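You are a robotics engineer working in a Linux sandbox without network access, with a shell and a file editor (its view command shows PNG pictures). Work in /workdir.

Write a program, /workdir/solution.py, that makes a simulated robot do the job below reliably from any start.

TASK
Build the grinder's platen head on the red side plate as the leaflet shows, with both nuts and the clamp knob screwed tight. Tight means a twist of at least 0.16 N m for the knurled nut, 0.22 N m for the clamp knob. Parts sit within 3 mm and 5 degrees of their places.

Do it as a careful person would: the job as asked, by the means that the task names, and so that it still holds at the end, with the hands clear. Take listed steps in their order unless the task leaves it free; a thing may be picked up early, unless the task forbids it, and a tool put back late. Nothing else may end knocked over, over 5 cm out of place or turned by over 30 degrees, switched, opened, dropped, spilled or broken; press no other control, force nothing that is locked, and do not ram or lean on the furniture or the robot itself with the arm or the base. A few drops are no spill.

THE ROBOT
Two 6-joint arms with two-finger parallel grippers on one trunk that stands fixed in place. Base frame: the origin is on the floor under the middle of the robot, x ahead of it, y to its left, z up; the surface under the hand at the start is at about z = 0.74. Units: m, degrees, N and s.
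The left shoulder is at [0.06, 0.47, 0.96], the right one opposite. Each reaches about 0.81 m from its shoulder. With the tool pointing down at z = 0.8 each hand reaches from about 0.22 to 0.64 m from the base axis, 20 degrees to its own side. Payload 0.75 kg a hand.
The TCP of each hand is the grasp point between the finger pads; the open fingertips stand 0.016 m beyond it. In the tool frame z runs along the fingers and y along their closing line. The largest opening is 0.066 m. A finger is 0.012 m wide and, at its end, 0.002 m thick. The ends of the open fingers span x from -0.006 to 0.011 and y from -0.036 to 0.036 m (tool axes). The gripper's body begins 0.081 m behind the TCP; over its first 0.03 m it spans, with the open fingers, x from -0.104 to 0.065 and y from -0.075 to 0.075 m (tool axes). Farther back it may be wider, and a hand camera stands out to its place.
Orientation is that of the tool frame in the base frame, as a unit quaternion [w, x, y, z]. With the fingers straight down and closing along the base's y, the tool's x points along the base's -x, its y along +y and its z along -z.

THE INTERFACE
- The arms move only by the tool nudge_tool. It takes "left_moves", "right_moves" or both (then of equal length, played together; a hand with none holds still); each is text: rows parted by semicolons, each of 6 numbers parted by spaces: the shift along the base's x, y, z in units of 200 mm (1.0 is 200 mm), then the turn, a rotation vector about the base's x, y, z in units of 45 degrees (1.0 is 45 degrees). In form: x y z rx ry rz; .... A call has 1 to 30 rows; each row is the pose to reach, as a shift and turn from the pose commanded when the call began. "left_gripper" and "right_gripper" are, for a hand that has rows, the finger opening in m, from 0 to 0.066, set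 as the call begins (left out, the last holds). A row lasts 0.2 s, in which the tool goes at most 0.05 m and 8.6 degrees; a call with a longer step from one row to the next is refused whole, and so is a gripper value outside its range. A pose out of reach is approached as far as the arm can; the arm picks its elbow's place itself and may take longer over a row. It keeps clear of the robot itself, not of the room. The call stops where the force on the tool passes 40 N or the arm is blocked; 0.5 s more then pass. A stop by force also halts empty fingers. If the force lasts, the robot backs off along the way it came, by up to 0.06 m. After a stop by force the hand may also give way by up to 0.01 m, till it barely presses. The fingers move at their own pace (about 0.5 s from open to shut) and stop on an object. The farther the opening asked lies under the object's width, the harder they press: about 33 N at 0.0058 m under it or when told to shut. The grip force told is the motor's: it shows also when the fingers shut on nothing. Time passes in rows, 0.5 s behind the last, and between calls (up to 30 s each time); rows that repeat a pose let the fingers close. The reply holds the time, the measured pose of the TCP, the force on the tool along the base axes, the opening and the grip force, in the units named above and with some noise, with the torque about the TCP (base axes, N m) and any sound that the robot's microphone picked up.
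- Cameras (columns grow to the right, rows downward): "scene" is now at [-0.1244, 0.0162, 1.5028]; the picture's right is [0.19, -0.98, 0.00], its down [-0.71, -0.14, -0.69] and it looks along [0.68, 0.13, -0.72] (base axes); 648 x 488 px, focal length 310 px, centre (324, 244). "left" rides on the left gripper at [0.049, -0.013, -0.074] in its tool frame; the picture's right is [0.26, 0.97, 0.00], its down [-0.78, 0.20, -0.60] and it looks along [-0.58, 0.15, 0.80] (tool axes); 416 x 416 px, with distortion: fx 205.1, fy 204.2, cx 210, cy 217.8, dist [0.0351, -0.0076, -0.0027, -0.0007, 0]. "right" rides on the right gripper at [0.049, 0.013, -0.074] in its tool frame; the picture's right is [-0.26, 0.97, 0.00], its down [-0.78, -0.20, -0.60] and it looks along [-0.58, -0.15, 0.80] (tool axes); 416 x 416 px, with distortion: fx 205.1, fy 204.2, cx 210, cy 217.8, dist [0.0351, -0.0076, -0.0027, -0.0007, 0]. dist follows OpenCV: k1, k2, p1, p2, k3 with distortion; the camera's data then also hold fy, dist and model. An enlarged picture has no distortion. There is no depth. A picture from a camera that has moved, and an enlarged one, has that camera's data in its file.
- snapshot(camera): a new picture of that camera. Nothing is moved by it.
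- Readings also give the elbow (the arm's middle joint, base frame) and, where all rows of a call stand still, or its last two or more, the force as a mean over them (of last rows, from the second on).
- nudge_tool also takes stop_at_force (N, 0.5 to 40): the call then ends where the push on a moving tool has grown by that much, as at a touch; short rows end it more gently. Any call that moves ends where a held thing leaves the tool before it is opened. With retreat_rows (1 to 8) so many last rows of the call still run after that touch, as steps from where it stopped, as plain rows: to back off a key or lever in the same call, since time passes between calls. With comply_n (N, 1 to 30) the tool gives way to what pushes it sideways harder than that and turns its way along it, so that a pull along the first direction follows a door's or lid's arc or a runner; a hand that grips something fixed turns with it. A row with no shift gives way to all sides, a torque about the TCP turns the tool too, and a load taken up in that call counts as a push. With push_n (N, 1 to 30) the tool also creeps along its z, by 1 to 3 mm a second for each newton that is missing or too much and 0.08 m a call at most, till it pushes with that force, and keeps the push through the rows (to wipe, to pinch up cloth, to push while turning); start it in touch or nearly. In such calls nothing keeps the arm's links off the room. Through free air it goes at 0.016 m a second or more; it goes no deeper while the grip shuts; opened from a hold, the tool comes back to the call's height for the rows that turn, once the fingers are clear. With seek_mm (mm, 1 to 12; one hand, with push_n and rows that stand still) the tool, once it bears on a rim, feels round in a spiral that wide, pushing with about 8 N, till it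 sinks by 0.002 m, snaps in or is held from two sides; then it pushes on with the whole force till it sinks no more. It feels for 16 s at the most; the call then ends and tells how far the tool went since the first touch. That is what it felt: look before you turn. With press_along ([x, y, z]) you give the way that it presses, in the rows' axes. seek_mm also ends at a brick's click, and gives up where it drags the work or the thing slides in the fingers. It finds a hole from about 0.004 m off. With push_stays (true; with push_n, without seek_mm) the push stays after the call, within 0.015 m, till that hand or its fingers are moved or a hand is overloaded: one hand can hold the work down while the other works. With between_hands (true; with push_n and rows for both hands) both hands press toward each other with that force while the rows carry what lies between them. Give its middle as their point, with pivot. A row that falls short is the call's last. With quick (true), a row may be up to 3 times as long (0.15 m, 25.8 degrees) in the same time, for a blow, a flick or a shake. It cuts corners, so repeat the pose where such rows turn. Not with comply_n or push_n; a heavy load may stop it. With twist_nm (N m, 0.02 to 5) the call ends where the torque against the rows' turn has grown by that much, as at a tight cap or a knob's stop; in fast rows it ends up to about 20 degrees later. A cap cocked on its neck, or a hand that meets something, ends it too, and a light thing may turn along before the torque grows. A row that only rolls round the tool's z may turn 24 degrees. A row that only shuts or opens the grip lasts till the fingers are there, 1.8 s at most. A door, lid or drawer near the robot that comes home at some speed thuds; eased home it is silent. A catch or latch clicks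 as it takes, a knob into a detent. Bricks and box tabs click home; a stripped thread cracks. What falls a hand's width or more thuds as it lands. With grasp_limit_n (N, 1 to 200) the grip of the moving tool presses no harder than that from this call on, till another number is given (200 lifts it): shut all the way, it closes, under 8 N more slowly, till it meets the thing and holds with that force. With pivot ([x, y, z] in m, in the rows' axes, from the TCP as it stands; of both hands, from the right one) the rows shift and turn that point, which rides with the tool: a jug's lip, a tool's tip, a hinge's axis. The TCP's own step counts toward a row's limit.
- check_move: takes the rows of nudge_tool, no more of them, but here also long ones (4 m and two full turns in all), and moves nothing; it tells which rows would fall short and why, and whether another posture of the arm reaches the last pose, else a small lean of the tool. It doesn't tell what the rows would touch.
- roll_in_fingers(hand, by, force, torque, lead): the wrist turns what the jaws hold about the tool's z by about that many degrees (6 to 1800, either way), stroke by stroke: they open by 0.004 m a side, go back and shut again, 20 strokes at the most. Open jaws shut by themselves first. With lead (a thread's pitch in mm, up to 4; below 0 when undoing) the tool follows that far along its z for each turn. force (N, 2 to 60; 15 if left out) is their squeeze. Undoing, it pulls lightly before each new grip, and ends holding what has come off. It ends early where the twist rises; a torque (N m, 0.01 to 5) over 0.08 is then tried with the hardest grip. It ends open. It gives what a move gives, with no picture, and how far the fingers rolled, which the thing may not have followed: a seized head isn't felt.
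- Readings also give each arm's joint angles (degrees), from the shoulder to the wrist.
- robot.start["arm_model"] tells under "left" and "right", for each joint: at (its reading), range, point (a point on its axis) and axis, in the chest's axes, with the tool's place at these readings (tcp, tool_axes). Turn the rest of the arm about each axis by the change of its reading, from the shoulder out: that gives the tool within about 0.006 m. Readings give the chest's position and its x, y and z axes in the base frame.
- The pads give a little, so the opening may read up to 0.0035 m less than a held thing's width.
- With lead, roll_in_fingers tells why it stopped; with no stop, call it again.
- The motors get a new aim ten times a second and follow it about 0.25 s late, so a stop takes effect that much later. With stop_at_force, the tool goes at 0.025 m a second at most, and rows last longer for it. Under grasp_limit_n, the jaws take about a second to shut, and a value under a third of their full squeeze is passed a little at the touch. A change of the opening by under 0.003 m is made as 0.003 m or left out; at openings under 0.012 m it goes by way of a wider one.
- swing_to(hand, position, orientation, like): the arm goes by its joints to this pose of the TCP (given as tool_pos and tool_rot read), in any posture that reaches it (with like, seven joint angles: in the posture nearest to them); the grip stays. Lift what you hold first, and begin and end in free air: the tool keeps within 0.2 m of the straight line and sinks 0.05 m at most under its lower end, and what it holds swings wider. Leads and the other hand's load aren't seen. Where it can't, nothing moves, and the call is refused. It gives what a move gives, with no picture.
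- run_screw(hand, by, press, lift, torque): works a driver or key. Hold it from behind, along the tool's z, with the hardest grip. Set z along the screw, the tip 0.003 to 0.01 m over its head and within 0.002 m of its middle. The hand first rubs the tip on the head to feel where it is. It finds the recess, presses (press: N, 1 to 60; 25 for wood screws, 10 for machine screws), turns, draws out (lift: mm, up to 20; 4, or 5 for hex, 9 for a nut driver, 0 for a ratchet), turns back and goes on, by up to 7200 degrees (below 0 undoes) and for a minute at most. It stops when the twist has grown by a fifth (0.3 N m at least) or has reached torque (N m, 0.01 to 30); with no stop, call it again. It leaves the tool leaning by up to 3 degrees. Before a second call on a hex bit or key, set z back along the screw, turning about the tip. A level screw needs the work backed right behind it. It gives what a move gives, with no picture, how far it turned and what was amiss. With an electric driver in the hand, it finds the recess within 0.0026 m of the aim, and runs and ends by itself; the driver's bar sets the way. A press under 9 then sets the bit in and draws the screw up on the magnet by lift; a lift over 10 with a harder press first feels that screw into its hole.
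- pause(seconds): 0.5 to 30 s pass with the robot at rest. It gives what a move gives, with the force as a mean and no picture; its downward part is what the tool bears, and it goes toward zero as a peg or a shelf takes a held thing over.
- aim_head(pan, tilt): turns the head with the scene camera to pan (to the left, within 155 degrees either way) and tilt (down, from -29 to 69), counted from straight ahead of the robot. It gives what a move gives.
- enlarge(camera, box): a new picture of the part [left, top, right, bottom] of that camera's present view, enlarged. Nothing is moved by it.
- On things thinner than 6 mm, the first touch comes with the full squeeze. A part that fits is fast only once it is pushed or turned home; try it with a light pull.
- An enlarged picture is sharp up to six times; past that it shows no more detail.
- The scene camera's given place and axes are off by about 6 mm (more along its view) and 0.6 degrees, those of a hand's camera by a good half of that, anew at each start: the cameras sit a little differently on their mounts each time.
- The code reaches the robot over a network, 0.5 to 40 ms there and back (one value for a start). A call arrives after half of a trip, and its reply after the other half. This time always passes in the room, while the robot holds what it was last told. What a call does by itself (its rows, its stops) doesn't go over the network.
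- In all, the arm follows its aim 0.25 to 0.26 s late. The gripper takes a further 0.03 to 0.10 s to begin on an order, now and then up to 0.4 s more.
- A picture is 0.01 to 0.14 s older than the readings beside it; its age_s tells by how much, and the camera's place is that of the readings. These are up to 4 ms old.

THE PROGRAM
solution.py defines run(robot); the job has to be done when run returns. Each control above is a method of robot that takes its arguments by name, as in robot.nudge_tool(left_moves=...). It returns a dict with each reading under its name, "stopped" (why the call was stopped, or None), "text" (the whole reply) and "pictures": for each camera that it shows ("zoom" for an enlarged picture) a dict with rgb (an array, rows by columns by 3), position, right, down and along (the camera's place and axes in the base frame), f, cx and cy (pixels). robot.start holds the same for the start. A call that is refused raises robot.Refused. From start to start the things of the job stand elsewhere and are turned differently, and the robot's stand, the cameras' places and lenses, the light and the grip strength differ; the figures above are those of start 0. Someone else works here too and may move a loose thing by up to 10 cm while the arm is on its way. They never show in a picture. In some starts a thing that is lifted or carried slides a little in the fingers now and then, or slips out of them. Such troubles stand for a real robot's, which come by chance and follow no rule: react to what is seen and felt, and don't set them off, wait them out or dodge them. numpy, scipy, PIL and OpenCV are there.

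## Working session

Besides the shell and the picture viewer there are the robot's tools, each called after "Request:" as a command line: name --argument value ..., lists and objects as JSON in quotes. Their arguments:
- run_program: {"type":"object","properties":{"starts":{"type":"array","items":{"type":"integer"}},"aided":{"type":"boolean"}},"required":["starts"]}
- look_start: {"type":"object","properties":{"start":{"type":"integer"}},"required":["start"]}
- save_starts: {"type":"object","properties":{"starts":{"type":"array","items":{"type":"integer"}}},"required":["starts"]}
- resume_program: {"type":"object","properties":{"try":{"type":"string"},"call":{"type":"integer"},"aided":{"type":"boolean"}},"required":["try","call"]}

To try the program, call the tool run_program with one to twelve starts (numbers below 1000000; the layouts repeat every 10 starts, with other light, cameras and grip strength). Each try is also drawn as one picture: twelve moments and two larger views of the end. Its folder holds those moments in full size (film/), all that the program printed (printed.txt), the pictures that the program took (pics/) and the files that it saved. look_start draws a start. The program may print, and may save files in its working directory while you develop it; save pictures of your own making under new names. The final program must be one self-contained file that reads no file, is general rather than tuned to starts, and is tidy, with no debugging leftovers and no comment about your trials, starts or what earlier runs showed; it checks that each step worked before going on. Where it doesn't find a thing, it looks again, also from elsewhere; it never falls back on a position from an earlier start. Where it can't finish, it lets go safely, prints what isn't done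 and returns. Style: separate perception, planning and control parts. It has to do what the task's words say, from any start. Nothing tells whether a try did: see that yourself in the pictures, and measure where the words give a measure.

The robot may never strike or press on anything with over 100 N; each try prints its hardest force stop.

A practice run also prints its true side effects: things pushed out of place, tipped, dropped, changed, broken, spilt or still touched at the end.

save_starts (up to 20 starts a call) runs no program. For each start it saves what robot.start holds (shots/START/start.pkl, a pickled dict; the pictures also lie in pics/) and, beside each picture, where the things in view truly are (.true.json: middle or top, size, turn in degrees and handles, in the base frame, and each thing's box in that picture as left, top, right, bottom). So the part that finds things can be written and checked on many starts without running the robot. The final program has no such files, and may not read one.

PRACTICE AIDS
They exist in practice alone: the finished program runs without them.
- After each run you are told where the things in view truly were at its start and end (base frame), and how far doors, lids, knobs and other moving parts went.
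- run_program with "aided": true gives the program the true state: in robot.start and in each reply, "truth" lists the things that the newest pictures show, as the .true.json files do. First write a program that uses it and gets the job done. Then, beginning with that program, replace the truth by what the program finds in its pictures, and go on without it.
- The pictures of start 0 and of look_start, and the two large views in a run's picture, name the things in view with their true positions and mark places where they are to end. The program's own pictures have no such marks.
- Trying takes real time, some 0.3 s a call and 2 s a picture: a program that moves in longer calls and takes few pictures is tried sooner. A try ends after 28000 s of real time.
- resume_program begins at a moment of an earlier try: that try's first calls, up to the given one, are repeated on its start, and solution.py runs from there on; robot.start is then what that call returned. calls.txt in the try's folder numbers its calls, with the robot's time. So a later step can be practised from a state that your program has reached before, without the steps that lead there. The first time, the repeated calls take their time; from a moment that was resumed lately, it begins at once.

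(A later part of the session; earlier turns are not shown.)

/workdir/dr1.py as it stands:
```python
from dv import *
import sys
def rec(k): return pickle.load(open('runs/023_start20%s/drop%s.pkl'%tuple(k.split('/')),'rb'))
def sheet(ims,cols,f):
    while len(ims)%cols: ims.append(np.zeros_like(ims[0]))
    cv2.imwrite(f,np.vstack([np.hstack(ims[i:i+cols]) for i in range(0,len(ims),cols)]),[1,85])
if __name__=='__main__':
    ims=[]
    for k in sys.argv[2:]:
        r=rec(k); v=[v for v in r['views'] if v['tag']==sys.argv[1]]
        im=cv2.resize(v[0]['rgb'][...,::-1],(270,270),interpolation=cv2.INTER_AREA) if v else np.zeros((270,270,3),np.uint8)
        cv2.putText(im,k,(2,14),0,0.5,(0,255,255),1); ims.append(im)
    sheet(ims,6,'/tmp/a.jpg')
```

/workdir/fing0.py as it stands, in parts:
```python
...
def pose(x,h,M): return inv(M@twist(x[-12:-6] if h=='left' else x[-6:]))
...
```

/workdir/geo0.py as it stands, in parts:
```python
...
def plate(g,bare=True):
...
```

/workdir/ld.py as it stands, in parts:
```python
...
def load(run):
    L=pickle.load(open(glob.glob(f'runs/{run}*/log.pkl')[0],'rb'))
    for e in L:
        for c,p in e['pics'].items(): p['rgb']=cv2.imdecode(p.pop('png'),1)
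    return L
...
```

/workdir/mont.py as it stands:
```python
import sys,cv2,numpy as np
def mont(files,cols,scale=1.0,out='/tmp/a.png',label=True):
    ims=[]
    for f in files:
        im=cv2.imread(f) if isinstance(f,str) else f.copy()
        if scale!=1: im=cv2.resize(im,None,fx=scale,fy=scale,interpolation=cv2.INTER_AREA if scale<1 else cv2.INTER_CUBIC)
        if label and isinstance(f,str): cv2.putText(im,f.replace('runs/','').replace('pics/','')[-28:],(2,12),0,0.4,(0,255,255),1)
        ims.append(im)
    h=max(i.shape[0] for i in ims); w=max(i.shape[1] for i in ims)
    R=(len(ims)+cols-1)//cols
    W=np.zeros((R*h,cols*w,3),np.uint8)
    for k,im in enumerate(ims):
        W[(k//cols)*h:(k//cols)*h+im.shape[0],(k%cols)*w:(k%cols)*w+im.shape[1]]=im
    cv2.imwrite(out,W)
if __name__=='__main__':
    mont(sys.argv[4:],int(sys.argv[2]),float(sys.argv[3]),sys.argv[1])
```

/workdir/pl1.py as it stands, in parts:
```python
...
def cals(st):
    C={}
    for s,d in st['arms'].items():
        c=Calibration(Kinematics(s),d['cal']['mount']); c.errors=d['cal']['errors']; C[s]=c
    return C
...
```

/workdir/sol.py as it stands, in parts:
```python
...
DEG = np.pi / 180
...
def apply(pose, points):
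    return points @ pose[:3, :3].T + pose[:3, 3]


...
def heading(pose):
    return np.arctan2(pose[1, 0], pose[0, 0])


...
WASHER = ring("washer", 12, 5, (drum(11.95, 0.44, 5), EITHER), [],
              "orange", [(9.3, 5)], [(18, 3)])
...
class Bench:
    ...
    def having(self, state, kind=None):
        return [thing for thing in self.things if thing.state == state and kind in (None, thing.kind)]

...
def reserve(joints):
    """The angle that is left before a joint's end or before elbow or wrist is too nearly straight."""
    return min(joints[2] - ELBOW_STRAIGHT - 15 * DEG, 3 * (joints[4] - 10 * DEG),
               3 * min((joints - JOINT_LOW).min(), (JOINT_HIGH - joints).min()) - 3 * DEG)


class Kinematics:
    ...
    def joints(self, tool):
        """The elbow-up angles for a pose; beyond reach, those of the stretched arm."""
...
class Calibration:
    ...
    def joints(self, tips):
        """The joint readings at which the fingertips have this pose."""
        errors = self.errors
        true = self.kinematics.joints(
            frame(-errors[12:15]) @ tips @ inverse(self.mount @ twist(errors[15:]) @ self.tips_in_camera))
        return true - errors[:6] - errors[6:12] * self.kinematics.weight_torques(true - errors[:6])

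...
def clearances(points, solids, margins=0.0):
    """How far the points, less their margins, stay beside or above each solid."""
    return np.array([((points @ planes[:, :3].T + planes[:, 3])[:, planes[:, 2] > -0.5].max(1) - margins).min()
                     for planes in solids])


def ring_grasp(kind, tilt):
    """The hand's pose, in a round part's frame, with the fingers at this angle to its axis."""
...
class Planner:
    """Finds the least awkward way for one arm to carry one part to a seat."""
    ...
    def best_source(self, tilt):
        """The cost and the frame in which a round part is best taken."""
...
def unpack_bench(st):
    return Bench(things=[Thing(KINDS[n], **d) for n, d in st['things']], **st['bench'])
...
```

```bash
cd /workdir && cat src/20_shapes.py src/30_arm_model.py
```

```text
# ======================================================================================
# Shapes of the things
# ======================================================================================

TABLE = 0.74
BOARD_TOP = TABLE + 9 * MM
PEG_SEAT = TABLE + 17 * MM
PEG_TOP = TABLE + 27 * MM
PLATE_TOP = TABLE + 56 * MM
AXLE_TOP = 85.2 * MM
STUD_TOP = 20.5 * MM
AXLES = {"left": MM * np.array([0, 90, 0]), "right": MM * np.array([0, -90, 0])}
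STUD = MM * np.array([14, 0, 0])
PLATEN_FOOT = 8 * MM
PLATEN_FACE = -36.35 * MM

# How the colour changes from outside an outline to its inside.
REDDER = np.array([1.0, -1.0, 0.0])
BLUER = np.array([-1.0, 0.0, 1.0])
DARKER = np.full(3, -0.5)
EITHER = np.zeros(3)


def solid(points):
    """The face planes of the convex body round these points."""
    return np.unique(ConvexHull(points).equations.round(6), axis=0)


def post(radius, foot, top, centre=(0, 0)):
    return solid(lathe([(radius, foot), (radius, top)], centre, 24))


class Shape:
    """Convex features (points, colour change) that show as outlines, and convex solids.

    Knurls and lobes make the true outline stray from the features by up to rough.
    """

    def __init__(self, features=(), solids=(), rough=0.0):
        self.features, self.solids, self.rough = list(features), list(solids), rough

    def __add__(self, other):
        return Shape(self.features + other.features, self.solids + other.solids)

    def at(self, pose):
        back = inverse(pose)
        return Shape([(apply(pose, points), cue) for points, cue in self.features],
                     [planes @ back for planes in self.solids], self.rough)


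def plate_shape():
    corners = np.array([[-26.64, -117.8], [25.81, -117.8], [85.03, -39.77],
                        [85.03, 39.77], [25.81, 117.8], [-26.64, 117.8]])
    sides = corners - np.roll(corners, 1, 0)
    normals = sides[:, ::-1] * [1, -1] / np.linalg.norm(sides, axis=1, keepdims=True)
    rim, edge = [], []
    for corner, a, b in zip(corners, normals, np.roll(normals, -1, 0)):
        centre = corner - 15.7 * (a + b) / (1 + a @ b)
        angles = np.arctan2(a[1], a[0]) + np.arccos(a @ b) * np.linspace(0, 1, 8)
        arc = np.c_[np.cos(angles), np.sin(angles)]
        rim += [np.c_[centre + radius * arc, [z] * 8]
                for radius, z in ((14.86, 0), (15.7, -0.84), (15.7, -9.71), (14.86, -10.55))]
        edge += [np.c_[centre + 15.2 * arc[[0, 2, 5, 7]], [z] * 4] for z in (0, -10.55)]
    shape = Shape([(MM * np.vstack(rim), REDDER)], [solid(MM * np.vstack(edge))])
    for side in (1, -1):
        axle, pin = (0, 90 * side), (14, 25 * side)
        shape += Shape([(lathe([(5.9, 0), (5.9, 71.5)], axle), EITHER),
                        (lathe([(5, 72.5), (5, 83.1), (2.9, 85.2)], axle), EITHER),
                        (lathe([(3.7, 0), (3.7, 9.85), (2.5, 11.05)], pin), -REDDER)],
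                       [post(5.9, 0.6, 71.3, axle), post(5, 69, 84, axle)])
    shape += Shape([(lathe([(4.05, 0), (4.05, 18.4), (1.9, 20.5)], (14, 0)), -REDDER)]
                   + [(lathe([(4.3, 0), (3, 1)], (x, 0)), -REDDER) for x in (52.3, 72.35)],
                   [post(4, 0.6, 19, (14, 0)), solid(block((95, 185), (-30, 30), (-56, 8)))])
    return shape


def platen_shape():
    face = np.vstack([block((-38.6, -34.1), (-58, 58), (0, 63.3)),
                      block((-39.3, -33.4), (-57.3, 57.3), (0, 63.3)),
                      block((-38.6, -34.1), (-57.3, 57.3), (0, 64))])
    foot = block((-33.4, 17.7), (-37, 37), (0, 8))
    holes = [(lathe([(4.2, 8)], (0, y)), DARKER) for y in (-25, 0, 25)]
    return Shape([(face, EITHER), (foot, EITHER)] + holes, [solid(face), solid(foot)], 0.1 * MM)


def hand_shape(opening):
    """The fingers, in the frame of their tips."""
    solids = []
    for side in (1, -1):
        inner = opening / 2 / MM
        finger = np.vstack([block((-5, 5), (inner, inner + 1.6), (0,)),
                            block((-27.3, 18), (inner + 6.2, inner + 30), (-65,))])
        root = block((-30, 30), (inner + 4, inner + 30), (-100, -55))
        solids += [solid(finger * [1, side, 1]), solid(root * [1, side, 1])]
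    return Shape([], solids)


def fingertip_shape(opening):
    """The outlines of the fingers' ends; a collar hides where the model is cut off."""
    shape = Shape()
    for side in (1, -1):
        inner = opening / 2 / MM
        finger = np.vstack([block((-4.95,), (inner, inner + 1.6), (-0.26,)),
                            block((4.95,), (inner, inner + 1.6), (0,)),
                            block((-15.2, 10.95), (inner + 2.86, inner + 14.87), (-30,))])
        collar = block((-17, 13), (inner + 1, inner + 17), (-32, -26))
        shape += Shape([(finger * [1, side, 1], DARKER)], [solid(collar * [1, side, 1])])
    return shape


def hand_points(opening):
    """Points on the underside of the whole gripper, in the frame of the fingertips."""
    inner = opening / 2 / MM
    finger = np.vstack([block(np.linspace(-5 - 0.343 * up, 5 + 0.2 * up, 3 + up // 20),
                              inner + np.linspace(0.095 * up, 1.6 + 0.44 * up, 2 + up // 30), (-up,))
                        for up in range(0, 71, 7)])
    return np.vstack([finger, finger * [1, -1, 1],
                      block(span(30, 10), span(75, 10), (-97,)),
                      block(np.arange(36, 67, 10), span(30, 10), (-84,)),
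                      block(np.arange(-112, -30, 10), span(30, 10), (-106,))])


@dataclass(eq=False)
class Kind:
    """A kind of part. Its frame has its origin in the middle of its underside."""
    name: str
    radius: float
    height: float
    shape: Shape
    skin: np.ndarray            # points all over its surface
    colour: str
    coloured: np.ndarray        # points that show the colour when seen from above
    plain: np.ndarray           # points that do not
    middle: np.ndarray          # the middle of its coloured bulk
    ends: tuple = (np.eye(4),)  # the frames in which it is the same
    mass: float = 0.0           # in kg, where it is enough to weigh an arm down

    @property
    def any_side(self):
        """Its colour from wherever it is seen: steel is a darker grey only from the front."""
        return "steel" if self.colour == "grey" else self.colour


def ring(name, radius, height, body, circles, colour, coloured, plain, rough=0.1):
    """A round part that is the same either way up, with the circles (radius, depth, cue) at both ends."""
    faces = [(lathe([(size, z)]), cue) for size, depth, cue in circles for z in (depth, height - depth)]
    sunk = max((depth for _, depth, _ in circles), default=0)
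    skin = lathe([(radius, z) for z in np.linspace(0, height, 2 + height // 15)], sides=16)
    return Kind(name, radius * MM, height * MM,
                Shape([body] + faces, [post(radius, sunk, height - sunk)], rough * MM),
                skin, colour, lathe(coloured, sides=8), lathe(plain, sides=8), UP * height * MM / 2,
                (np.eye(4), frame(UP * height * MM) @ turn(0, np.pi)))


def wheel(name, cue, colour):
    return ring(name, 25.4, 48, (drum(25.18, 1.15, 48), cue), [(20.48, 0, -cue)],
                colour, [(22.8, 48)], [(18.3, 48)])


PLATE = plate_shape()
SPACER = ring("spacer", 10, 12, (drum(9.93, 0.39, 12), DARKER), [],
              "black", [(8, 12)], [(19, 6)])
BEARING = ring("bearing", 16, 10, (drum(15.86, 0.56, 10), EITHER), [(13.45, 0, REDDER), (9.38, 0, -REDDER)],
               "red", [(11.3, 10)], [(7, 10), (15.3, 10)])
SLEEVE = ring("sleeve", 9, 36, (drum(9, 0.5, 36), EITHER), [(7.25, 0, EITHER), (6.2, 1, DARKER)],
              "brass", [(5, 8), (5, 18), (7.6, 36)], [(16, 36)])
BLACK_WHEEL = wheel("black wheel", DARKER, "black")
BLUE_WHEEL = wheel("blue wheel", BLUER, "blue")
WASHER = ring("washer", 12, 5, (drum(11.95, 0.44, 5), EITHER), [],
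              "orange", [(9.3, 5)], [(18, 3)])
NUT = ring("nut", 15, 14, (drum(14.4, 1, 14), EITHER), [(13.84, 0, EITHER), (6.19, 0, EITHER)],
           "steel", [(10, 14)], [(24, 7)], 0.15)
KNOB = Kind("clamp knob", 17 * MM, 77 * MM,
            Shape([(lathe([(16.35, 61), (16.35, 74), (13.85, 77)]), DARKER),
                   (lathe([(8, 0), (8, 62)]), EITHER)],
                  [post(16.4, 60.5, 75), post(8, 0, 62)], 0.4 * MM),
            lathe([(8, 0), (8, 20), (8, 40), (17, 61), (17, 77)], sides=16),
            "black", lathe([(5, 77), (12, 75)], sides=8), lathe([(27, 70)], sides=8), UP * 69 * MM)
PLATEN = Kind("platen", 70 * MM, 64 * MM, platen_shape(),
              np.vstack([block((-39.3, -33.4), span(58, 5.8), (0, 32, 64)),
                         block(np.linspace(-33.4, 17.7, 7), span(37, 7.4), (0,))]),
              "grey", block((-37,), (-52, -26, 0, 26, 52), (10, 32, 56)),
              np.vstack([block((-37,), (-68, 68), (10, 32, 56)),
                         block((-44,), (-40, 0, 40), (-8,))]),
              np.array([PLATEN_FACE, 0, 32 * MM]), mass=0.55)
STOCK = {SPACER: 2, BEARING: 4, SLEEVE: 2, BLACK_WHEEL: 1, BLUE_WHEEL: 1,
         WASHER: 2, NUT: 2, PLATEN: 1, KNOB: 1}
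BOARDS = ((SPACER, BEARING, WASHER, KNOB), (SLEEVE, NUT))       # the parts that stand on pegs
FURNITURE = [solid(block((0, 1000), (-1000, 1000), (700, TABLE / MM))),     # the table
             solid(block((-300, 205), (-1000, 1000), (700, 850)))]          # the robot's deck


@dataclass(eq=False)
class Thing:
    kind: Kind
    pose: np.ndarray
    state: str = "loose"        # or "fitted", or "lost": then the pose is only a guess

    @property
    def place(self):
        return self.pose[:3, 3]

    @property
    def middle(self):
        return apply(self.pose, self.kind.middle)

    @property
    def skin(self):
        return apply(self.pose, self.kind.skin)

    @property
    def solids(self):
        return self.kind.shape.at(self.pose).solids

    @property
    def leaning(self):
        return lean(self.pose) > 4 * DEG


@dataclass
class Bench:
    """What is known of the plate, the peg boards and the parts."""
    plate: np.ndarray
    things: list = field(default_factory=list)
    boards: list = field(default_factory=list)      # the solids of the boards and their pegs
    free_spots: np.ndarray = None       # rows of x, y and the radius of bare table round them
    misses: list = field(default_factory=list)      # the hand's poses at grasps that failed

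    def having(self, state, kind=None):
        return [thing for thing in self.things if thing.state == state and kind in (None, thing.kind)]

    def add_boards(self):
        """Notes the boards and their pegs, from the parts that stand on them."""
        for kinds in BOARDS:
            pegs = np.float32([thing.place[:2] / MM for thing in self.having("loose") if thing.kind in kinds])
            if len(pegs):
                middle, size, angle = cv2.minAreaRect(pegs)
                corners = cv2.boxPoints((middle, tuple(side + 62 for side in size), angle))
                self.boards.append(solid(np.array([(*corner * MM, z) for corner in corners
                                                   for z in (TABLE, BOARD_TOP)])))
                self.boards += [post(6, BOARD_TOP / MM, PEG_TOP / MM, peg) for peg in pegs]

    def fixture(self):
        """The plate with the parts that are on it, in the plate's frame."""
        return sum((thing.kind.shape.at(inverse(self.plate) @ thing.pose)
                    for thing in self.having("fitted")), PLATE)

    def over_plate(self, place):
        return (PLATE.solids[0] @ inverse(self.plate) @ np.r_[place[:2], PLATE_TOP - 5 * MM, 1]).max() < 5 * MM

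    def over_axle(self, place):
        return min(apart(place, apply(self.plate, axle)) for axle in AXLES.values()) < 25 * MM

    def knows(self, kind, pose):
        """Whether a part that is seen in this pose is one that is not lost."""
        return any(np.linalg.norm(apply(pose, kind.middle) - thing.middle) < 1.3 * kind.radius
                   for thing in self.things if thing.kind is kind and thing.state != "lost")

    def screens(self, without=None):
        """The solids that may hide a part from a camera."""
        return PLATE.at(self.plate).solids + [planes for thing in self.things for planes in thing.solids
                                              if thing is not without and thing.state != "lost"]

    def obstacles(self, without=None):
        return (PLATE.at(self.plate).solids + self.boards + FURNITURE
                + [planes for thing in self.things for planes in thing.solids if thing is not without])
# ======================================================================================
# Arm model
# ======================================================================================

UPPER_ARM = np.array([0.05955, 0, 0.3])
FOREARM = 0.3
WRIST_TO_TCP = 0.1997
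TCP_TO_TIPS = frame((1.8 * MM, 0, 16 * MM))
ELBOW_STRAIGHT = np.arctan2(UPPER_ARM[0], UPPER_ARM[2])
LINKS = np.array([[0, 0, 0], [0, 0, 0], UPPER_ARM, [0, 0, 0.2], [0, 0, 0.1], [0, 0, 0.1047]])
LINK_MASSES = np.array([0, 0.8, 0.32, 0.41, 0.12, 0.75])
LINK_CENTRES = np.array([[0, 0, 0], [0.01, 0, 0.21], [0, 0, 0.105],
                         [0, 0, 0.05], [0, 0, 0.045], [-0.012, 0, 0]])
JOINT_AXES = (2, 1, 1, 2, 1, 2)
JOINT_LOW = np.array([-175, -104, 2, -175, -105, -175]) * DEG
JOINT_HIGH = np.array([175, 70, 178, 175, 126, 175]) * DEG


def reserve(joints):
    """The angle that is left before a joint's end or before elbow or wrist is too nearly straight."""
    return min(joints[2] - ELBOW_STRAIGHT - 15 * DEG, 3 * (joints[4] - 10 * DEG),
               3 * min((joints - JOINT_LOW).min(), (JOINT_HIGH - joints).min()) - 3 * DEG)


class Kinematics:
    """An arm as drawn: six joint angles give the pose of its TCP."""

    def __init__(self, side):
        sign = -1 if side == "left" else 1
        self.shoulder = np.array([0.06, -0.47 * sign, 0.96])
        self.signs = np.array([sign, 1, 1, sign, 1, sign])

    def links(self, joints):
        pose, poses = frame(self.shoulder), []
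        for link, axis, angle in zip(LINKS, JOINT_AXES, joints * self.signs):
            pose = pose @ frame(link) @ turn(axis, angle)
            poses.append(pose)
        return poses

    def tool(self, joints):
        return self.links(joints)[-1] @ frame((0, 0, WRIST_TO_TCP - LINKS[5, 2]))

    def joints(self, tool):
        """The elbow-up angles for a pose; beyond reach, those of the stretched arm."""
        wrist = tool[:3, 3] - WRIST_TO_TCP * tool[:3, 2] - self.shoulder
        upper = np.linalg.norm(UPPER_ARM)
        bend = np.arccos(np.clip(
            (wrist @ wrist - upper ** 2 - FOREARM ** 2) / (2 * upper * FOREARM), -1, 1))
        swing = np.arctan2(wrist[1], wrist[0])
        lift = (np.arctan2(np.hypot(*wrist[:2]), wrist[2]) - ELBOW_STRAIGHT
                - np.arctan2(FOREARM * np.sin(bend), upper + FOREARM * np.cos(bend)))
        elbow = bend + ELBOW_STRAIGHT
        rest = (turn(2, swing) @ turn(1, lift + elbow)).T[:3, :3] @ tool[:3, :3]
        return self.signs * [swing, lift, elbow, np.arctan2(rest[1, 2], rest[0, 2]),
                             np.arccos(np.clip(rest[2, 2], -1, 1)),
                             np.arctan2(rest[2, 1], -rest[2, 0])]

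    def axes(self, links):
        return np.array([link[:3, axis] for link, axis in zip(links, JOINT_AXES)]) * self.signs[:, None]

    def jacobian(self, joints):
        links = self.links(joints)
        axes, origins = self.axes(links), np.array([link[:3, 3] for link in links])
        return np.c_[np.cross(axes, self.tool(joints)[:3, 3] - origins), axes].T

    def weight_torques(self, joints):
        links = self.links(joints)
        centres = np.array([apply(link, centre) for link, centre in zip(links, LINK_CENTRES)])
        levers = [LINK_MASSES[k:] @ (centres[k:] - links[k][:3, 3]) for k in range(6)]
        return (self.axes(links) * np.cross(levers, -9.81 * UP)).sum(1)


class Calibration:
    """Where an arm's camera and fingertips truly are, learned from sightings of the plate.

    The unknowns are the joints' zero errors, their give under the arm's weight, a shift
    of the shoulder and the camera's error on its mount.
    """
    SPREAD = np.r_[[2 * DEG] * 6, np.array([0.001, 0.1, 0.1, 0.3, 0.5, 0.001]) * DEG,
                   [8 * MM] * 3, [1.5 * MM] * 3, [0.4 * DEG] * 3]
    SCATTER = np.diag(np.r_[[0.8 * MM] * 3, [0.2 * DEG] * 3] ** 2)

    def __init__(self, kinematics, mount):
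        self.kinematics = kinematics
        self.mount = mount
        self.errors = np.zeros(len(self.SPREAD))
        self.sightings = []

    @property
    def tips_in_camera(self):
        return inverse(self.mount) @ TCP_TO_TIPS

    def camera(self, joints, errors=None, torques=None):
        errors = self.errors if errors is None else errors
        torques = self.kinematics.weight_torques(joints) if torques is None else torques
        tool = self.kinematics.tool(joints + errors[:6] + errors[6:12] * torques)
        return frame(errors[12:15]) @ tool @ self.mount @ twist(errors[15:])

    def tips(self, joints):
        return self.camera(joints) @ self.tips_in_camera

    def joints(self, tips):
        """The joint readings at which the fingertips have this pose."""
        errors = self.errors
        true = self.kinematics.joints(
            frame(-errors[12:15]) @ tips @ inverse(self.mount @ twist(errors[15:]) @ self.tips_in_camera))
        return true - errors[:6] - errors[6:12] * self.kinematics.weight_torques(true - errors[:6])

    def learn(self, joints, seen, plate, information):
        """Takes in that the camera saw the plate at the pose seen, in the camera's frame."""
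        covariance = np.linalg.inv(information + np.eye(6)) + self.SCATTER
        self.sightings.append((joints, self.kinematics.weight_torques(joints), seen,
                               np.linalg.cholesky(np.linalg.inv(covariance)).T))

        def misfit(errors):
            return np.concatenate([errors / self.SPREAD] + [
                weight @ difference(self.camera(angles, errors, torques) @ sight, plate)
                for angles, torques, sight, weight in self.sightings])

        for _ in range(3 if len(self.sightings) < 8 else 1):
            now = misfit(self.errors)
            slopes = np.stack([misfit(self.errors + nudge) - now
                               for nudge in np.diag(self.SPREAD * 1e-3)], 1) * 1e3
            self.errors = self.errors - self.SPREAD * np.linalg.lstsq(slopes, now, rcond=None)[0]
```

```bash
cd /workdir && for f in runs/02[1-8]_*/log.txt; do grep -E "CARRY|left the tool|truth|thud" $f | awk -v f=$f '/CARRY/{c=$0} /left the tool/ && /STOPPED/{print f; print "   " substr(c,1,150); print "   " substr($0,1,50); w=1; next} w&&/thud/{print "   thud"} w&&/truth/{print "   " $0; w=0}'; done 2>/dev/null | cut -c1-170
```

```text
runs/021_start3/log.txt
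   170 CARRY sleeve left cost 0.00 tilt 0.00 0.00 from [290.0   0.0 740.0] -63.92 to [494.4 180.9 818.0] -33.64 stroke 0.00
   180 STOPPED stopped in row 19 (left hand): the hel
   thud
   205    truth [-2.6  9.7 -0.9] tilt 1 mine 1.04 at [0.534, -0.072, 0.798]
runs/021_start4/log.txt
   286 CARRY bearing left cost 37.27 tilt 0.00 0.00 from [486.4 431.4 757.0] -5.18 to [488.5 189.5 854.0] -23.21 stroke 0.00
   295 STOPPED stopped in row 7 (left hand): the held
   315    truth [2.6 0.9 0.1] tilt 1 mine 1.03 at [0.487, 0.432, 0.785]
runs/021_start5/log.txt
   270 CARRY black wheel right cost 0.00 tilt 0.00 0.00 from [ 335.4 -332.1  740.2] 26.59 to [300.0   0.0 740.0] 62.95 stroke 0.00
   281 STOPPED stopped in row 5 (right hand): the hel
runs/021_start9/log.txt
   794 CARRY platen right cost 7.12 tilt 30.00 30.73 from [642.6 -97.8 739.9] -23.18 to [310.0   0.0 740.0] 0.00 stroke 0.00
   808 STOPPED stopped in row 7 (right hand): the hel
   855    truth [10.1  0.0  0.3] tilt 7 mine 6.74 at [0.644, -0.093, 0.801]
runs/021_start9/log.txt
   912 CARRY clamp knob left cost 10.41 tilt 15.00 15.00 from [595.7 278.9 757.1] -59.63 to [493.8  99.8 804.0] 9.52 stroke 100.00
   922 STOPPED stopped in row 6 (left hand): the held
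   945    truth [11.3 -0.2 -0.5] tilt 1 mine 1.07 at [0.606, 0.28, 0.818]
runs/023_start200/log.txt
   70 CARRY bearing left
   82 STOPPED stopped in row 12 (left hand): the held
   107    truth [ 5.7 -2.3  0.1] tilt 0 mine 1.01 at [0.477, 0.288, 0.786]
runs/024_start301/log.txt
   133 CARRY bearing right cost 13.00 tilt 36.00 36.00 from [343.8 164.1 756.9] 0.00 to [487.8 -87.5 808.0] 0.00 51.62 stroke 0.00
   151 STOPPED stopped in row 5 (right hand): the hel
   173    truth [-0.8 -1.7 -1.3] tilt 0 mine 0.00 at [0.344, 0.16, 0.762]
runs/024_start306/log.txt
   551 CARRY nut left cost 20.22 tilt 36.00 36.00 from [ 392.6 -112.3  757.1] 0.00 to [489.1   8.6 869.5] 0.00 -7.22 stroke 80.00
   565 STOPPED stopped in row 7 (left hand): the held
   587    truth [ 1.6 -1.5  2.1] tilt 0 mine 0.00 at [0.394, -0.112, 0.764]
runs/024_start306/log.txt
   860 CARRY clamp knob left cost 10.07 tilt 22.00 22.00 from [568.4 286.8 757.0] 0.00 to [503.3  98.5 804.0] 0.00 9.90 stroke 100.00
   871 STOPPED stopped in row 7 (left hand): the held
   890    truth [ 29.0  66.3 -68.6] tilt 114 mine 32.87 at [0.563, 0.265, 0.77]
runs/024_start309/log.txt
   449 CARRY nut left cost 13.89 tilt 29.00 29.00 from [ 406.5 -128.1  757.1] 0.00 to [491.3 186.6 869.5] 0.00 36.65 stroke 140.00
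   462 STOPPED stopped in row 6 (left hand): the held
   482    truth [-75.3  62.9 -14.9] tilt 0 mine 88.24 at [0.404, -0.125, 0.764]
runs/024_start309/log.txt
   928 CARRY platen right cost 21.36 tilt 20.00 28.68 from [ 654.2 -101.2  739.7] 0.00 to [320.0   0.0 740.0] 0.00 0.00 stroke 0.00
   946 STOPPED stopped in row 5 (right hand): the hel
   965    truth [  -8.1 -101.7    0.5] tilt 90 mine 0.00 at [0.579, -0.066, 0.769]
runs/028_start404/log.txt
   122 CARRY bearing left cost 0.00 tilt 0.00 0.00 from [403.0 408.5 757.0] 0.00 to [490.0 191.2 808.0] 0.00 -32.80 stroke 0.00
   137 STOPPED stopped in row 7 (left hand): the held
   156    truth [ 1.4 -0.1  1.2] tilt 0 mine 0.00 at [0.403, 0.408, 0.762]
runs/028_start405/log.txt
   464 CARRY bearing right cost 8.29 tilt 15.00 15.00 from [300.0   0.0 740.0] 0.00 to [501.9 -77.1 854.0] 0.00 41.59 stroke 0.00
   475 STOPPED stopped in row 7 (right hand): the hel
   495    truth [ 1.2 -1.2 -0.7] tilt 0 mine 0.00 at [0.287, -0.014, 0.745]
runs/028_start405/log.txt
   583 CARRY washer right cost 6.50 tilt 15.00 15.00 from [300.0   0.0 740.0] 0.00 to [501.9 -77.1 864.0] 0.00 41.59 stroke 0.00
   597 STOPPED stopped in row 19 (right hand): the he
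   thud
   620    truth [ 3.0 -1.3 -1.7] tilt 180 mine 0.00 at [0.476, -0.025, 0.742]
runs/028_start409/log.txt
   195 CARRY sleeve left cost 19.98 tilt 36.00 36.00 from [492.3 -97.7 757.1] 0.00 to [490.3 195.0 818.0] 0.00 -62.14 stroke 0.00
   206 STOPPED stopped in row 6 (left hand): the held
   226    truth [-0.9 -0.4 -1.1] tilt 21 mine 21.42 at [0.493, -0.108, 0.777]
```

```bash
cd /workdir && cat rs.py x5.py x6.py pl3.py | head -150; ls runs/028_start405/*.pkl runs/028_start403/v05[01]* runs/028_start403/v049*
```

```text
"""rs.py RUN CALL extra.py : builds solution.py that restores the checkpoint and calls main(job)"""
import sys,glob,base64,zlib,build
run,call,extra=sys.argv[1:4]
f=glob.glob('/workdir/runs/%s*/ck%04d_*.pkl'%(run,int(call)))[0]
blob=base64.b64encode(zlib.compress(open(f,'rb').read())).decode()
open('/tmp/extra.py','w').write(open(extra).read()+'''

BLOB = %r
def run(robot):
    robot = Spy(robot)
    try:
        main(restore(robot, BLOB))
    except Trouble as t:
        print("Not done:", t)
    finally:
        save()
'''%blob)
build.build('/tmp/extra.py'); build.build(out='sol.py'); print(f)
def main(job):
    for a in job.arms.values(): a.sure = True
    left = assemble(job)
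    print("left", [(k.name, w) for k, w, _ in left])
    job.park()
# scatter practice: let parts go on their way, record where they land
def keep(view, gains, tag):
    return dict(tag=tag, rgb=view.rgb, eye=view.eye, focal=view.focal, centre=view.centre, gains=gains, screens=view.screens)

def scatter(job, rng):
    bench = job.bench
    cal = {s: a.calibration for s, a in job.arms.items()}
    steps = assembly_steps(bench.plate)
    order = list(rng.permutation(len(steps)))
    used = []
    for n, k in enumerate(order):
        kind, where, seat = steps[k]
        arm = None
        try:
            for t in used: t.state = 'done'
            thing, carry, goal = choose_carry(cal, bench, kind, seat)
            arm = job.arms[carry.side]
            say('CARRY', kind.name, carry.side)
            job.give_way_to(arm)
            used.append(thing)
            job.pick(arm, thing, carry)
            points = np.vstack([hand_points(arm.opening), apply(arm.held, kind.skin)])
            arm.local = np.eye(4)
            way = route(arm.calibration, bench.solids(thing), points, arm.tips, raised(carry.goal, goal.entry + HOVER) @ inverse(arm.held))
            cut = int(rng.integers(2, 7)) if rng.random() < 0.65 else int(rng.integers(7, max(len(way) - 3, 8)))
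            cut = min(cut, len(way) - 3)
            arm.follow(way[:cut], free=False)
            at = arm.tips @ arm.held
            wide = min(arm.opening + 0.012, WIDEST)
            arm.burden = 0.0
            arm.follow(way[cut:cut + 2], free=False, opening=wide)
        except (Trouble, job.robot.Refused) as e:
            say('TROUBLE', e)
            if arm is None or arm.load is None:
                job.stand_clear(); continue
            at = arm.tips @ arm.held; cut = -1
        try:
            arm.load, arm.burden = None, 0.0
            thing.state = 'lost'
            job.robot.pause(seconds=3)
            before = TRUTH.get('all')
            job.travel(arm, job.parking(arm), WIDEST)
            job.scene.photo(None)
            T = TRUTH['now']
            others = [apply(t.pose, t.kind.middle) for t in bench.things if t.kind is kind and t is not thing]
            C = [t for t in T if NAMES.get(t['name']) is kind]
            for o in others:
                if C:
                    j = int(np.argmin([np.linalg.norm(t['centre'] - o) for t in C]))
                    if np.linalg.norm(C[j]['centre'] - o) < 0.02: C.pop(j)
            rec = dict(kind=kind.name, at=at, cut=cut, truth=T, me=C[0] if C else None, state=pack(job), views=[])
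            say('DROP', kind.name, 'cut', cut, 'at', at[:3, 3] * 1000, 'landed', C and (C[0]['centre'], C[0]['tilt'], C[0]['yaw']))
            c = np.array(C[0]['centre']) if C else np.r_[at[:2, 3], TABLE + 0.01]
            tiles = sorted(((x, y) for x in (0.26, 0.49) for y in span(0.44, 0.22)), key=lambda p: np.hypot(p[0] + .15 - c[0], p[1] - c[1]))
            for x, y in tiles[:2]:
                rec['views'].append(keep(job.scene_view((x, y - 0.18), (x + 0.3, y + 0.18)), job.scene.gains, 'tile'))
            aim = c + rng.normal(size=3) * [0.006, 0.006, 0.002]
            for dist in (0.15, 0.07):
                cost, pose, a = min(((*vantage(a.calibration, bench.obstacles(), aim, dist), a) for a in job.arms.values()), key=first)
                if pose is None:
                    say('no vantage', dist); continue
                job.give_way_to(a)
                job.travel(a, pose, WIDEST)
                rec['views'].append(keep(a.photo(None, bench.solids()), a.camera.gains, 'wide%d' % (dist * 1000)))
                if dist < 0.1:
                    m = kind.height / 2 + kind.radius * 0.8 + 0.02
                    rec['views'].append(keep(a.photo(aim + grid((-m, m), (-m, m), (-0.01, 0.01)), bench.solids()), a.camera.gains, 'close'))
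                    rec['truth2'] = TRUTH['now']
            pickle.dump(rec, open('drop%02d.pkl' % n, 'wb'))
            if C:
                thing.pose = frame(c) @ turn(2, (C[0]['yaw'] + 90) * DEG) @ turn(1, C[0]['tilt'] * DEG) @ frame(-kind.middle)
                thing.state = 'done'
            else:
                used.remove(thing)
        except (Trouble, job.robot.Refused) as e:
            say('TROUBLE2', e)
            job.stand_clear()

def run(robot):
    robot = Spy(robot)
    job = Job(robot)
    try:
        job.prepare()
        scatter(job, np.random.default_rng(int(abs(robot.start['pictures']['scene']['f']) * 1000)))
    except Trouble as t:
        print('Not done:', t)
    finally:
        save()
# platen routes from the 024 checkpoints
from pl1 import *
def one(f):
    st=pickle.load(open(f,'rb')); b=unpack_bench(st); C=cals(st); seat=[s for k,w,s in assembly_steps(b.plate) if k is PLATEN][0]; out=[]
    for _ in range(3):
        thing,carry,goal=choose_carry(C,b,b.having('loose',PLATEN),seat); held=inverse(carry.grasp)
        start=raised(carry.source@carry.approach,25*MM); end=raised(carry.goal,goal.entry+HOVER)@carry.grasp
        pts=np.vstack([hand_points(.006),apply(held,PLATEN.skin)]); P=start@held
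        if lean(P)>4*DEG:
            pose=within_reach(C[carry.side],frame(P[:3,3]+15*MM*UP)@turn(2,heading(P))@inverse(held)); W=route(C[carry.side],b.obstacles(thing),pts,start,pose,LOW_CRUISE)
            print('lvl',f[14:17],(pose[:3,3]-start[:3,3])*1e3,clearances(apply(pose@held,PLATEN.skin),b.obstacles(thing)).min()*1e3,[int((apply(p@held,PLATEN.skin)[:,2].min()-TABLE)*1e3) for p in [start]+W],[int(lean(p@held)/DEG) for p in [start]+W]); start=pose
        W=route(C[carry.side],b.obstacles(thing),pts,start,end,LOW_CRUISE)
        out.append('%s c%d from %s to %s\n      low %s\n      lean %s'%(carry.side,carry.cost,(carry.source[:2,3]*1e3).round(),(carry.goal[:2,3]*1e3).round(),[int((apply(p@held,PLATEN.skin)[:,2].min()-TABLE)*1e3) for p in [start]+W],[int(lean(p@held)/DEG) for p in [start]+W]))
        thing.pose=carry.goal
        if goal is seat: break
    return f[14:17]+' '+'\n    '.join(out)
for s in mp.Pool(2).imap(one,sorted(glob.glob('runs/024_*/ck*_platen.pkl'))): print(s,flush=True)
runs/028_start403/v0492_part.jpg
runs/028_start403/v0495_fix.jpg
runs/028_start403/v0496_part.jpg
runs/028_start405/ck0047_spacer.pkl
runs/028_start405/ck0088_spacer.pkl
runs/028_start405/ck0143_bearing.pkl
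runs/028_start405/ck0180_bearing.pkl
runs/028_start405/ck0240_sleeve.pkl
runs/028_start405/ck0292_sleeve.pkl
runs/028_start405/ck0329_blackwheel.pkl
runs/028_start405/ck0378_bluewheel.pkl
runs/028_start405/ck0417_bearing.pkl
runs/028_start405/ck0445_bearing.pkl
runs/028_start405/ck0475_trouble.pkl
runs/028_start405/ck0529_washer.pkl
runs/028_start405/ck0566_washer.pkl
runs/028_start405/ck0597_trouble.pkl
runs/028_start405/ck0620_trouble.pkl
runs/028_start405/log.pklls: cannot access 'runs/028_start403/v05[01]*': No such file or directory
```

```bash
cd /workdir && ls runs/028_start403/ | head -20; ls runs/028_start403/pics | sed -n 1,5p; ls runs/028_start403/pics | wc -l; python3 mont.py /tmp/m.png 3 1 runs/028_start403/v0495_fix.jpg runs/028_start403/v0496_part.jpg runs/028_start403/v0492_part.jpg; awk '$1>=509 && $1<=575' runs/028_start403/log.txt | cut -c1-200 | head -50
```

```text
calls.txt
ck0047_spacer.pkl
ck0085_spacer.pkl
ck0121_bearing.pkl
ck0153_bearing.pkl
ck0192_sleeve.pkl
ck0244_sleeve.pkl
ck0276_blackwheel.pkl
ck0331_bluewheel.pkl
ck0369_bearing.pkl
ck0395_bearing.pkl
ck0426_washer.pkl
ck0454_washer.pkl
ck0483_nut.pkl
ck0509_trouble.pkl
ck0756_nut.pkl
ck0975_platen.pkl
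ck1033_clampknob.pkl
ck1234_end.pkl
film
000_left.json
000_left.png
000_right.json
000_right.png
000_scene.json
412
509 STOPPED stopped in row 3 (left hand): the force on the tool passed its limit at 40 N (the readings are from after the stop); the commanded pose is now the measured one
509 TROUBLE the left hand was stopped: stopped in row 3 (left hand): the force on the tool passed its limit at 40 N (the readings are from after the stop); the commanded pose is now the measured one
530  hint 0.76 [436.5 -95.4 760.1] 61.24
532   close [(0.79, [445, -102, 764], 44), (0.63, [427, -113, 780], 90), (0.61, [452, -110, 768], 81)]
535   second [(0.82, [446, -101, 764], 46)]
535    truth [ 0.4  0.8 -0.9] tilt 45 mine 46.11 at [0.453, -0.103, 0.763]
535 CARRY nut right cost 2.11 tilt 0.00 46.11 from [442.8 -97.2 759.0] 46.11 to [ 380.0 -340.0  740.0] 0.00 22.11 stroke 0.00
537  look nut 0.82 tint 1.00 [ 0.9 -2.8  0.6] [-2.3 -3.1 -1.4]
542  look nut 0.93 tint 1.00 [-0.2  3.5 -1.7] [ 2.5 -1.5 -2.4]
549  at grasp [ 1.0 -0.5 -1.1]
550  gripped 28.30 33.20 [ 0.5 -0.8 -1.6]
552  look nut 0.93 tint 1.00 [0.0 0.4 0.1] [0.2 0.3 0.2]
552    truth [ 1.4 -0.7  0.4] tilt 44 mine 44.29 at [0.452, -0.105, 0.785]
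555  look nut 0.97 tint 1.00 [ 0.1 -0.0 -0.1] [-0.1 -0.1  0.0]
555    truth [-0.1 -0.2 -0.4] tilt 0 mine 0.32 at [0.386, -0.343, 0.761]
557   lower -1.50 [0.4 0.4 1.4] drift [0.0 0.0 0.0] 28.30
559 CARRY nut right cost 1.48 tilt 10.00 10.00 from [ 380.0 -340.0  740.0] 0.00 to [280.0 -10.0 740.0] 0.00 34.44 stroke 0.00
561  look nut 0.96 tint 1.00 [-0.0  0.0 -0.3] [-0.0  0.0 -0.0]
563  look nut 0.81 tint 1.00 [0.2 0.2 0.2] [-0.0 -0.0  0.0]
567  at grasp [-1.1  0.1 -0.0]
568  gripped 28.30 32.80 [ 0.2  0.3 -0.1]
570  look nut 0.95 tint 1.00 [0.0 0.2 0.1] [-0.2  0.2  0.0]
570    truth [ 0.8 -0.1 -0.3] tilt 0 mine 0.36 at [0.388, -0.342, 0.771]
572  look nut 0.94 tint 1.00 [ 0.0 -0.0 -0.1] [-0.1 -0.1 -0.0]
572    truth [ 0.6  1.0 -0.2] tilt 1 mine 0.10 at [0.284, -0.01, 0.761]
574   lower -1.50 [-0.3 -0.5  2.2] drift [0.0 0.0 0.0] 28.30
```

View /tmp/m.png

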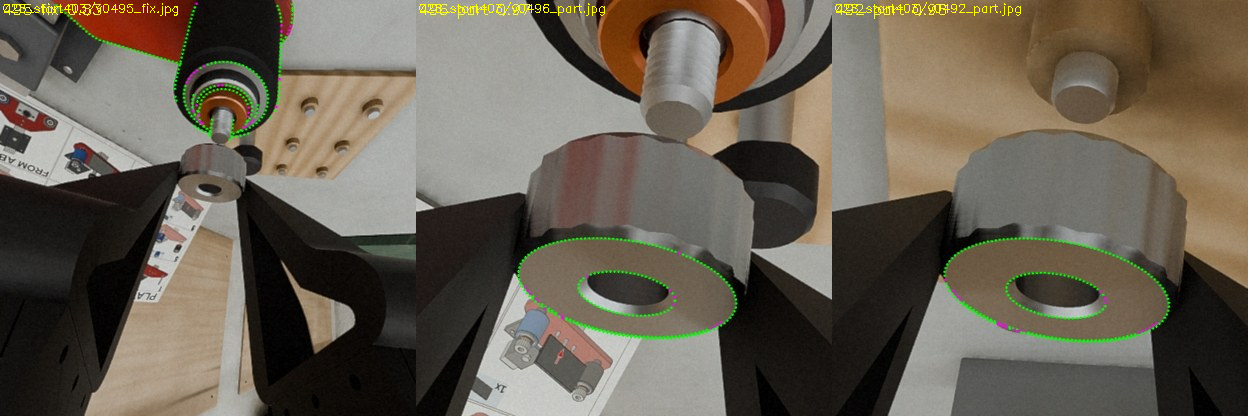

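```bash
cd /workdir && cat pl1.py | head -30; cat > pl4.py <<'EOF'
from pl1 import *
st=pickle.load(open('runs/028_start405/ck0620_trouble.pkl','rb')); b=unpack_bench(st); C=cals(st)
th=[t for t in b.having('loose',WASHER)][0]; print(th.pose[:3,3], b.plate[:3,3])
for side in C:
    P=Planner(side,C[side],b,th)
    for tilt in (22,29,36,42,45,48,51):
        c,src=P.best_source(tilt*DEG); g=ring_grasp(WASHER,tilt*DEG); pose=src@g
        body=apply(pose,P.points); cuts=-clearances(body,P.obstacles,P.margins)
        print(side,tilt,round(c,1),round(heading(src)/DEG),[(i,round(x*1e3,1)) for i,x in enumerate(cuts) if x>0], round(reserve(C[side].joints(pose))/DEG))
EOF
python3 pl4.py
```

```text
# offline: the whole sequence through the planner
from dr1 import *
import time,multiprocessing as mp
def cals(st):
    C={}
    for s,d in st['arms'].items():
        c=Calibration(Kinematics(s),d['cal']['mount']); c.errors=d['cal']['errors']; C[s]=c
    return C
def fresh(L):
    f=sorted(glob.glob('runs/023_start20%d/drop*.pkl'%L))[0]; st=pickle.load(open(f,'rb'))['state']; st['bench'].pop('pegs',None)
    b=unpack_bench(st)
    for t in b.things:
        t.state='loose'
        if t.kind is not PLATEN and t.place[2]>.77: print('odd',L,t.kind.name,t.place)
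    return b,cals(st)
def seq(L):
    b,C=fresh(L); b.boards=[]; b.add_boards(); out=[]
    for kind,where,seat in assembly_steps(b.plate):
        for _ in range(3):
            t0=time.time()
            try: thing,carry,goal=choose_carry(C,b,b.having('loose',kind),seat)
            except Trouble as e: out.append('%s FAIL'%kind.name); thing=b.having('loose',kind)[0]; thing.pose=seat.pose; thing.state='fitted'; break
            out.append('%s:%s%s c%d t%d%s %.0fs'%(kind.name[:7],carry.side[0],'' if goal is seat else '>st',carry.cost,180-lean(carry.grasp)/DEG,' k%d'%(carry.stroke/DEG) if carry.stroke else '',time.time()-t0))
            thing.pose=carry.goal
            if goal is seat: thing.state='fitted'; break
    return '%d: '%L+' | '.join(out)
if __name__=='__main__':
    for s in mp.Pool(2).imap(seq,[int(a) for a in sys.argv[1:]] or range(10)): print(s,flush=True)
[ 0.48 -0.01  0.74] [0.5  0.01 0.8 ]
left 22 4250.7 -8 [(0, np.float64(23.8)), (22, np.float64(2.2)), (27, np.float64(8.7))] 7
left 29 2419.8 2 [(0, np.float64(18.8)), (22, np.float64(2.3)), (27, np.float64(9.1))] 5
left 36 2245.2 2 [(0, np.float64(18.9)), (22, np.float64(2.4)), (27, np.float64(1.9))] 11
left 42 2277.1 2 [(0, np.float64(19.0)), (22, np.float64(2.5))] 13
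left 45 2299.2 2 [(0, np.float64(19.1)), (22, np.float64(2.5))] 13
left 48 2327.6 2 [(0, np.float64(19.2)), (22, np.float64(2.6))] 12
left 51 2367.2 2 [(0, np.float64(19.3)), (22, np.float64(4.1))] 11
right 22 4244.6 -8 [(0, np.float64(23.8)), (22, np.float64(2.2)), (27, np.float64(8.7))] 27
right 29 2411.6 2 [(0, np.float64(18.8)), (22, np.float64(2.3)), (27, np.float64(9.1))] 39
right 36 2241.8 2 [(0, np.float64(18.9)), (22, np.float64(2.4)), (27, np.float64(1.9))] 44
right 42 2274.6 2 [(0, np.float64(19.0)), (22, np.float64(2.5))] 45
right 45 2296.7 2 [(0, np.float64(19.1)), (22, np.float64(2.5))] 45
right 48 2324.8 2 [(0, np.float64(19.2)), (22, np.float64(2.6))] 44
right 51 2363.8 2 [(0, np.float64(19.3)), (22, np.float64(4.1))] 42
```

```bash
cd /workdir && cat > an15.py <<'EOF'
import pickle,sys,glob,numpy as np
import sol
np.set_printoptions(suppress=True,precision=1,linewidth=200)
class U(pickle.Unpickler):
    def find_class(s,m,n):
        try: return super().find_class(m,n)
        except Exception: return getattr(sol,n)
R=[]
for f in sorted(glob.glob('runs/02[48]_*/log.pkl')):
    for e in U(open(f,'rb')).load():
        if e['what']=='follow':
            s=e['side'];r=e['reply']
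            R.append((e['q'][2]/sol.DEG,np.linalg.norm(r[s+'_ft_force']),e['burden'],e['free'],e['call'],int(f[14:17])))
R=np.array(R,float)
for lo,hi in ((15,28),(28,32),(32,38),(38,45),(45,55),(55,70),(70,180)):
    m=(R[:,0]>=lo)&(R[:,0]<hi)
    if m.any(): print(lo,hi,m.sum(),np.percentile(R[m,1],[50,90,99,100]))
print(R[np.argsort(-R[:,1])[:15]])
EOF
python3 an15.py; cat runs/028_start406/printed.txt | head; cat runs/028_start406/calls.txt | sed -n 1,3p
```

```text
15 28 3 [ 8.2 12.1 13.  13.1]
28 32 47 [ 5.7  8.8 10.8 11.5]
32 38 75 [ 5.9 10.8 13.2 14.5]
38 45 293 [ 5.4  8.9 11.8 12.6]
45 55 1577 [ 4.6 10.2 15.  19.9]
55 70 6744 [ 4.3 10.2 14.9 22.2]
70 180 5426 [ 2.8  8.1 12.8 21.2]
[[  60.4   22.2    0.     0.   893.   308. ]
 [  55.9   22.2    0.     0.   849.   304. ]
 [  55.8   21.8    0.     0.   980.   307. ]
 [  62.    21.6    0.     0.   753.   402. ]
 [  76.6   21.2    0.     0.   417.   304. ]
 [  55.1   21.     0.     0.  1063.   404. ]
 [  76.1   20.9    0.     0.   413.   306. ]
 [  59.9   20.9    0.     0.  1061.   403. ]
 [  57.5   20.3    0.     0.  1105.   409. ]
 [  70.1   20.2    0.     0.   614.   403. ]
 [  71.1   20.2    0.     0.   728.   308. ]
 [  56.9   19.9    0.     0.   958.   306. ]
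 [  52.1   19.9    0.     0.   579.   304. ]
 [  75.6   19.8    0.     0.   520.   406. ]
 [  56.7   19.8    0.     0.   973.   407. ]]
The platen head is built.
1 2.2 s swing_to
2 4.5 s swing_to
3 5.6 s aim_head
```

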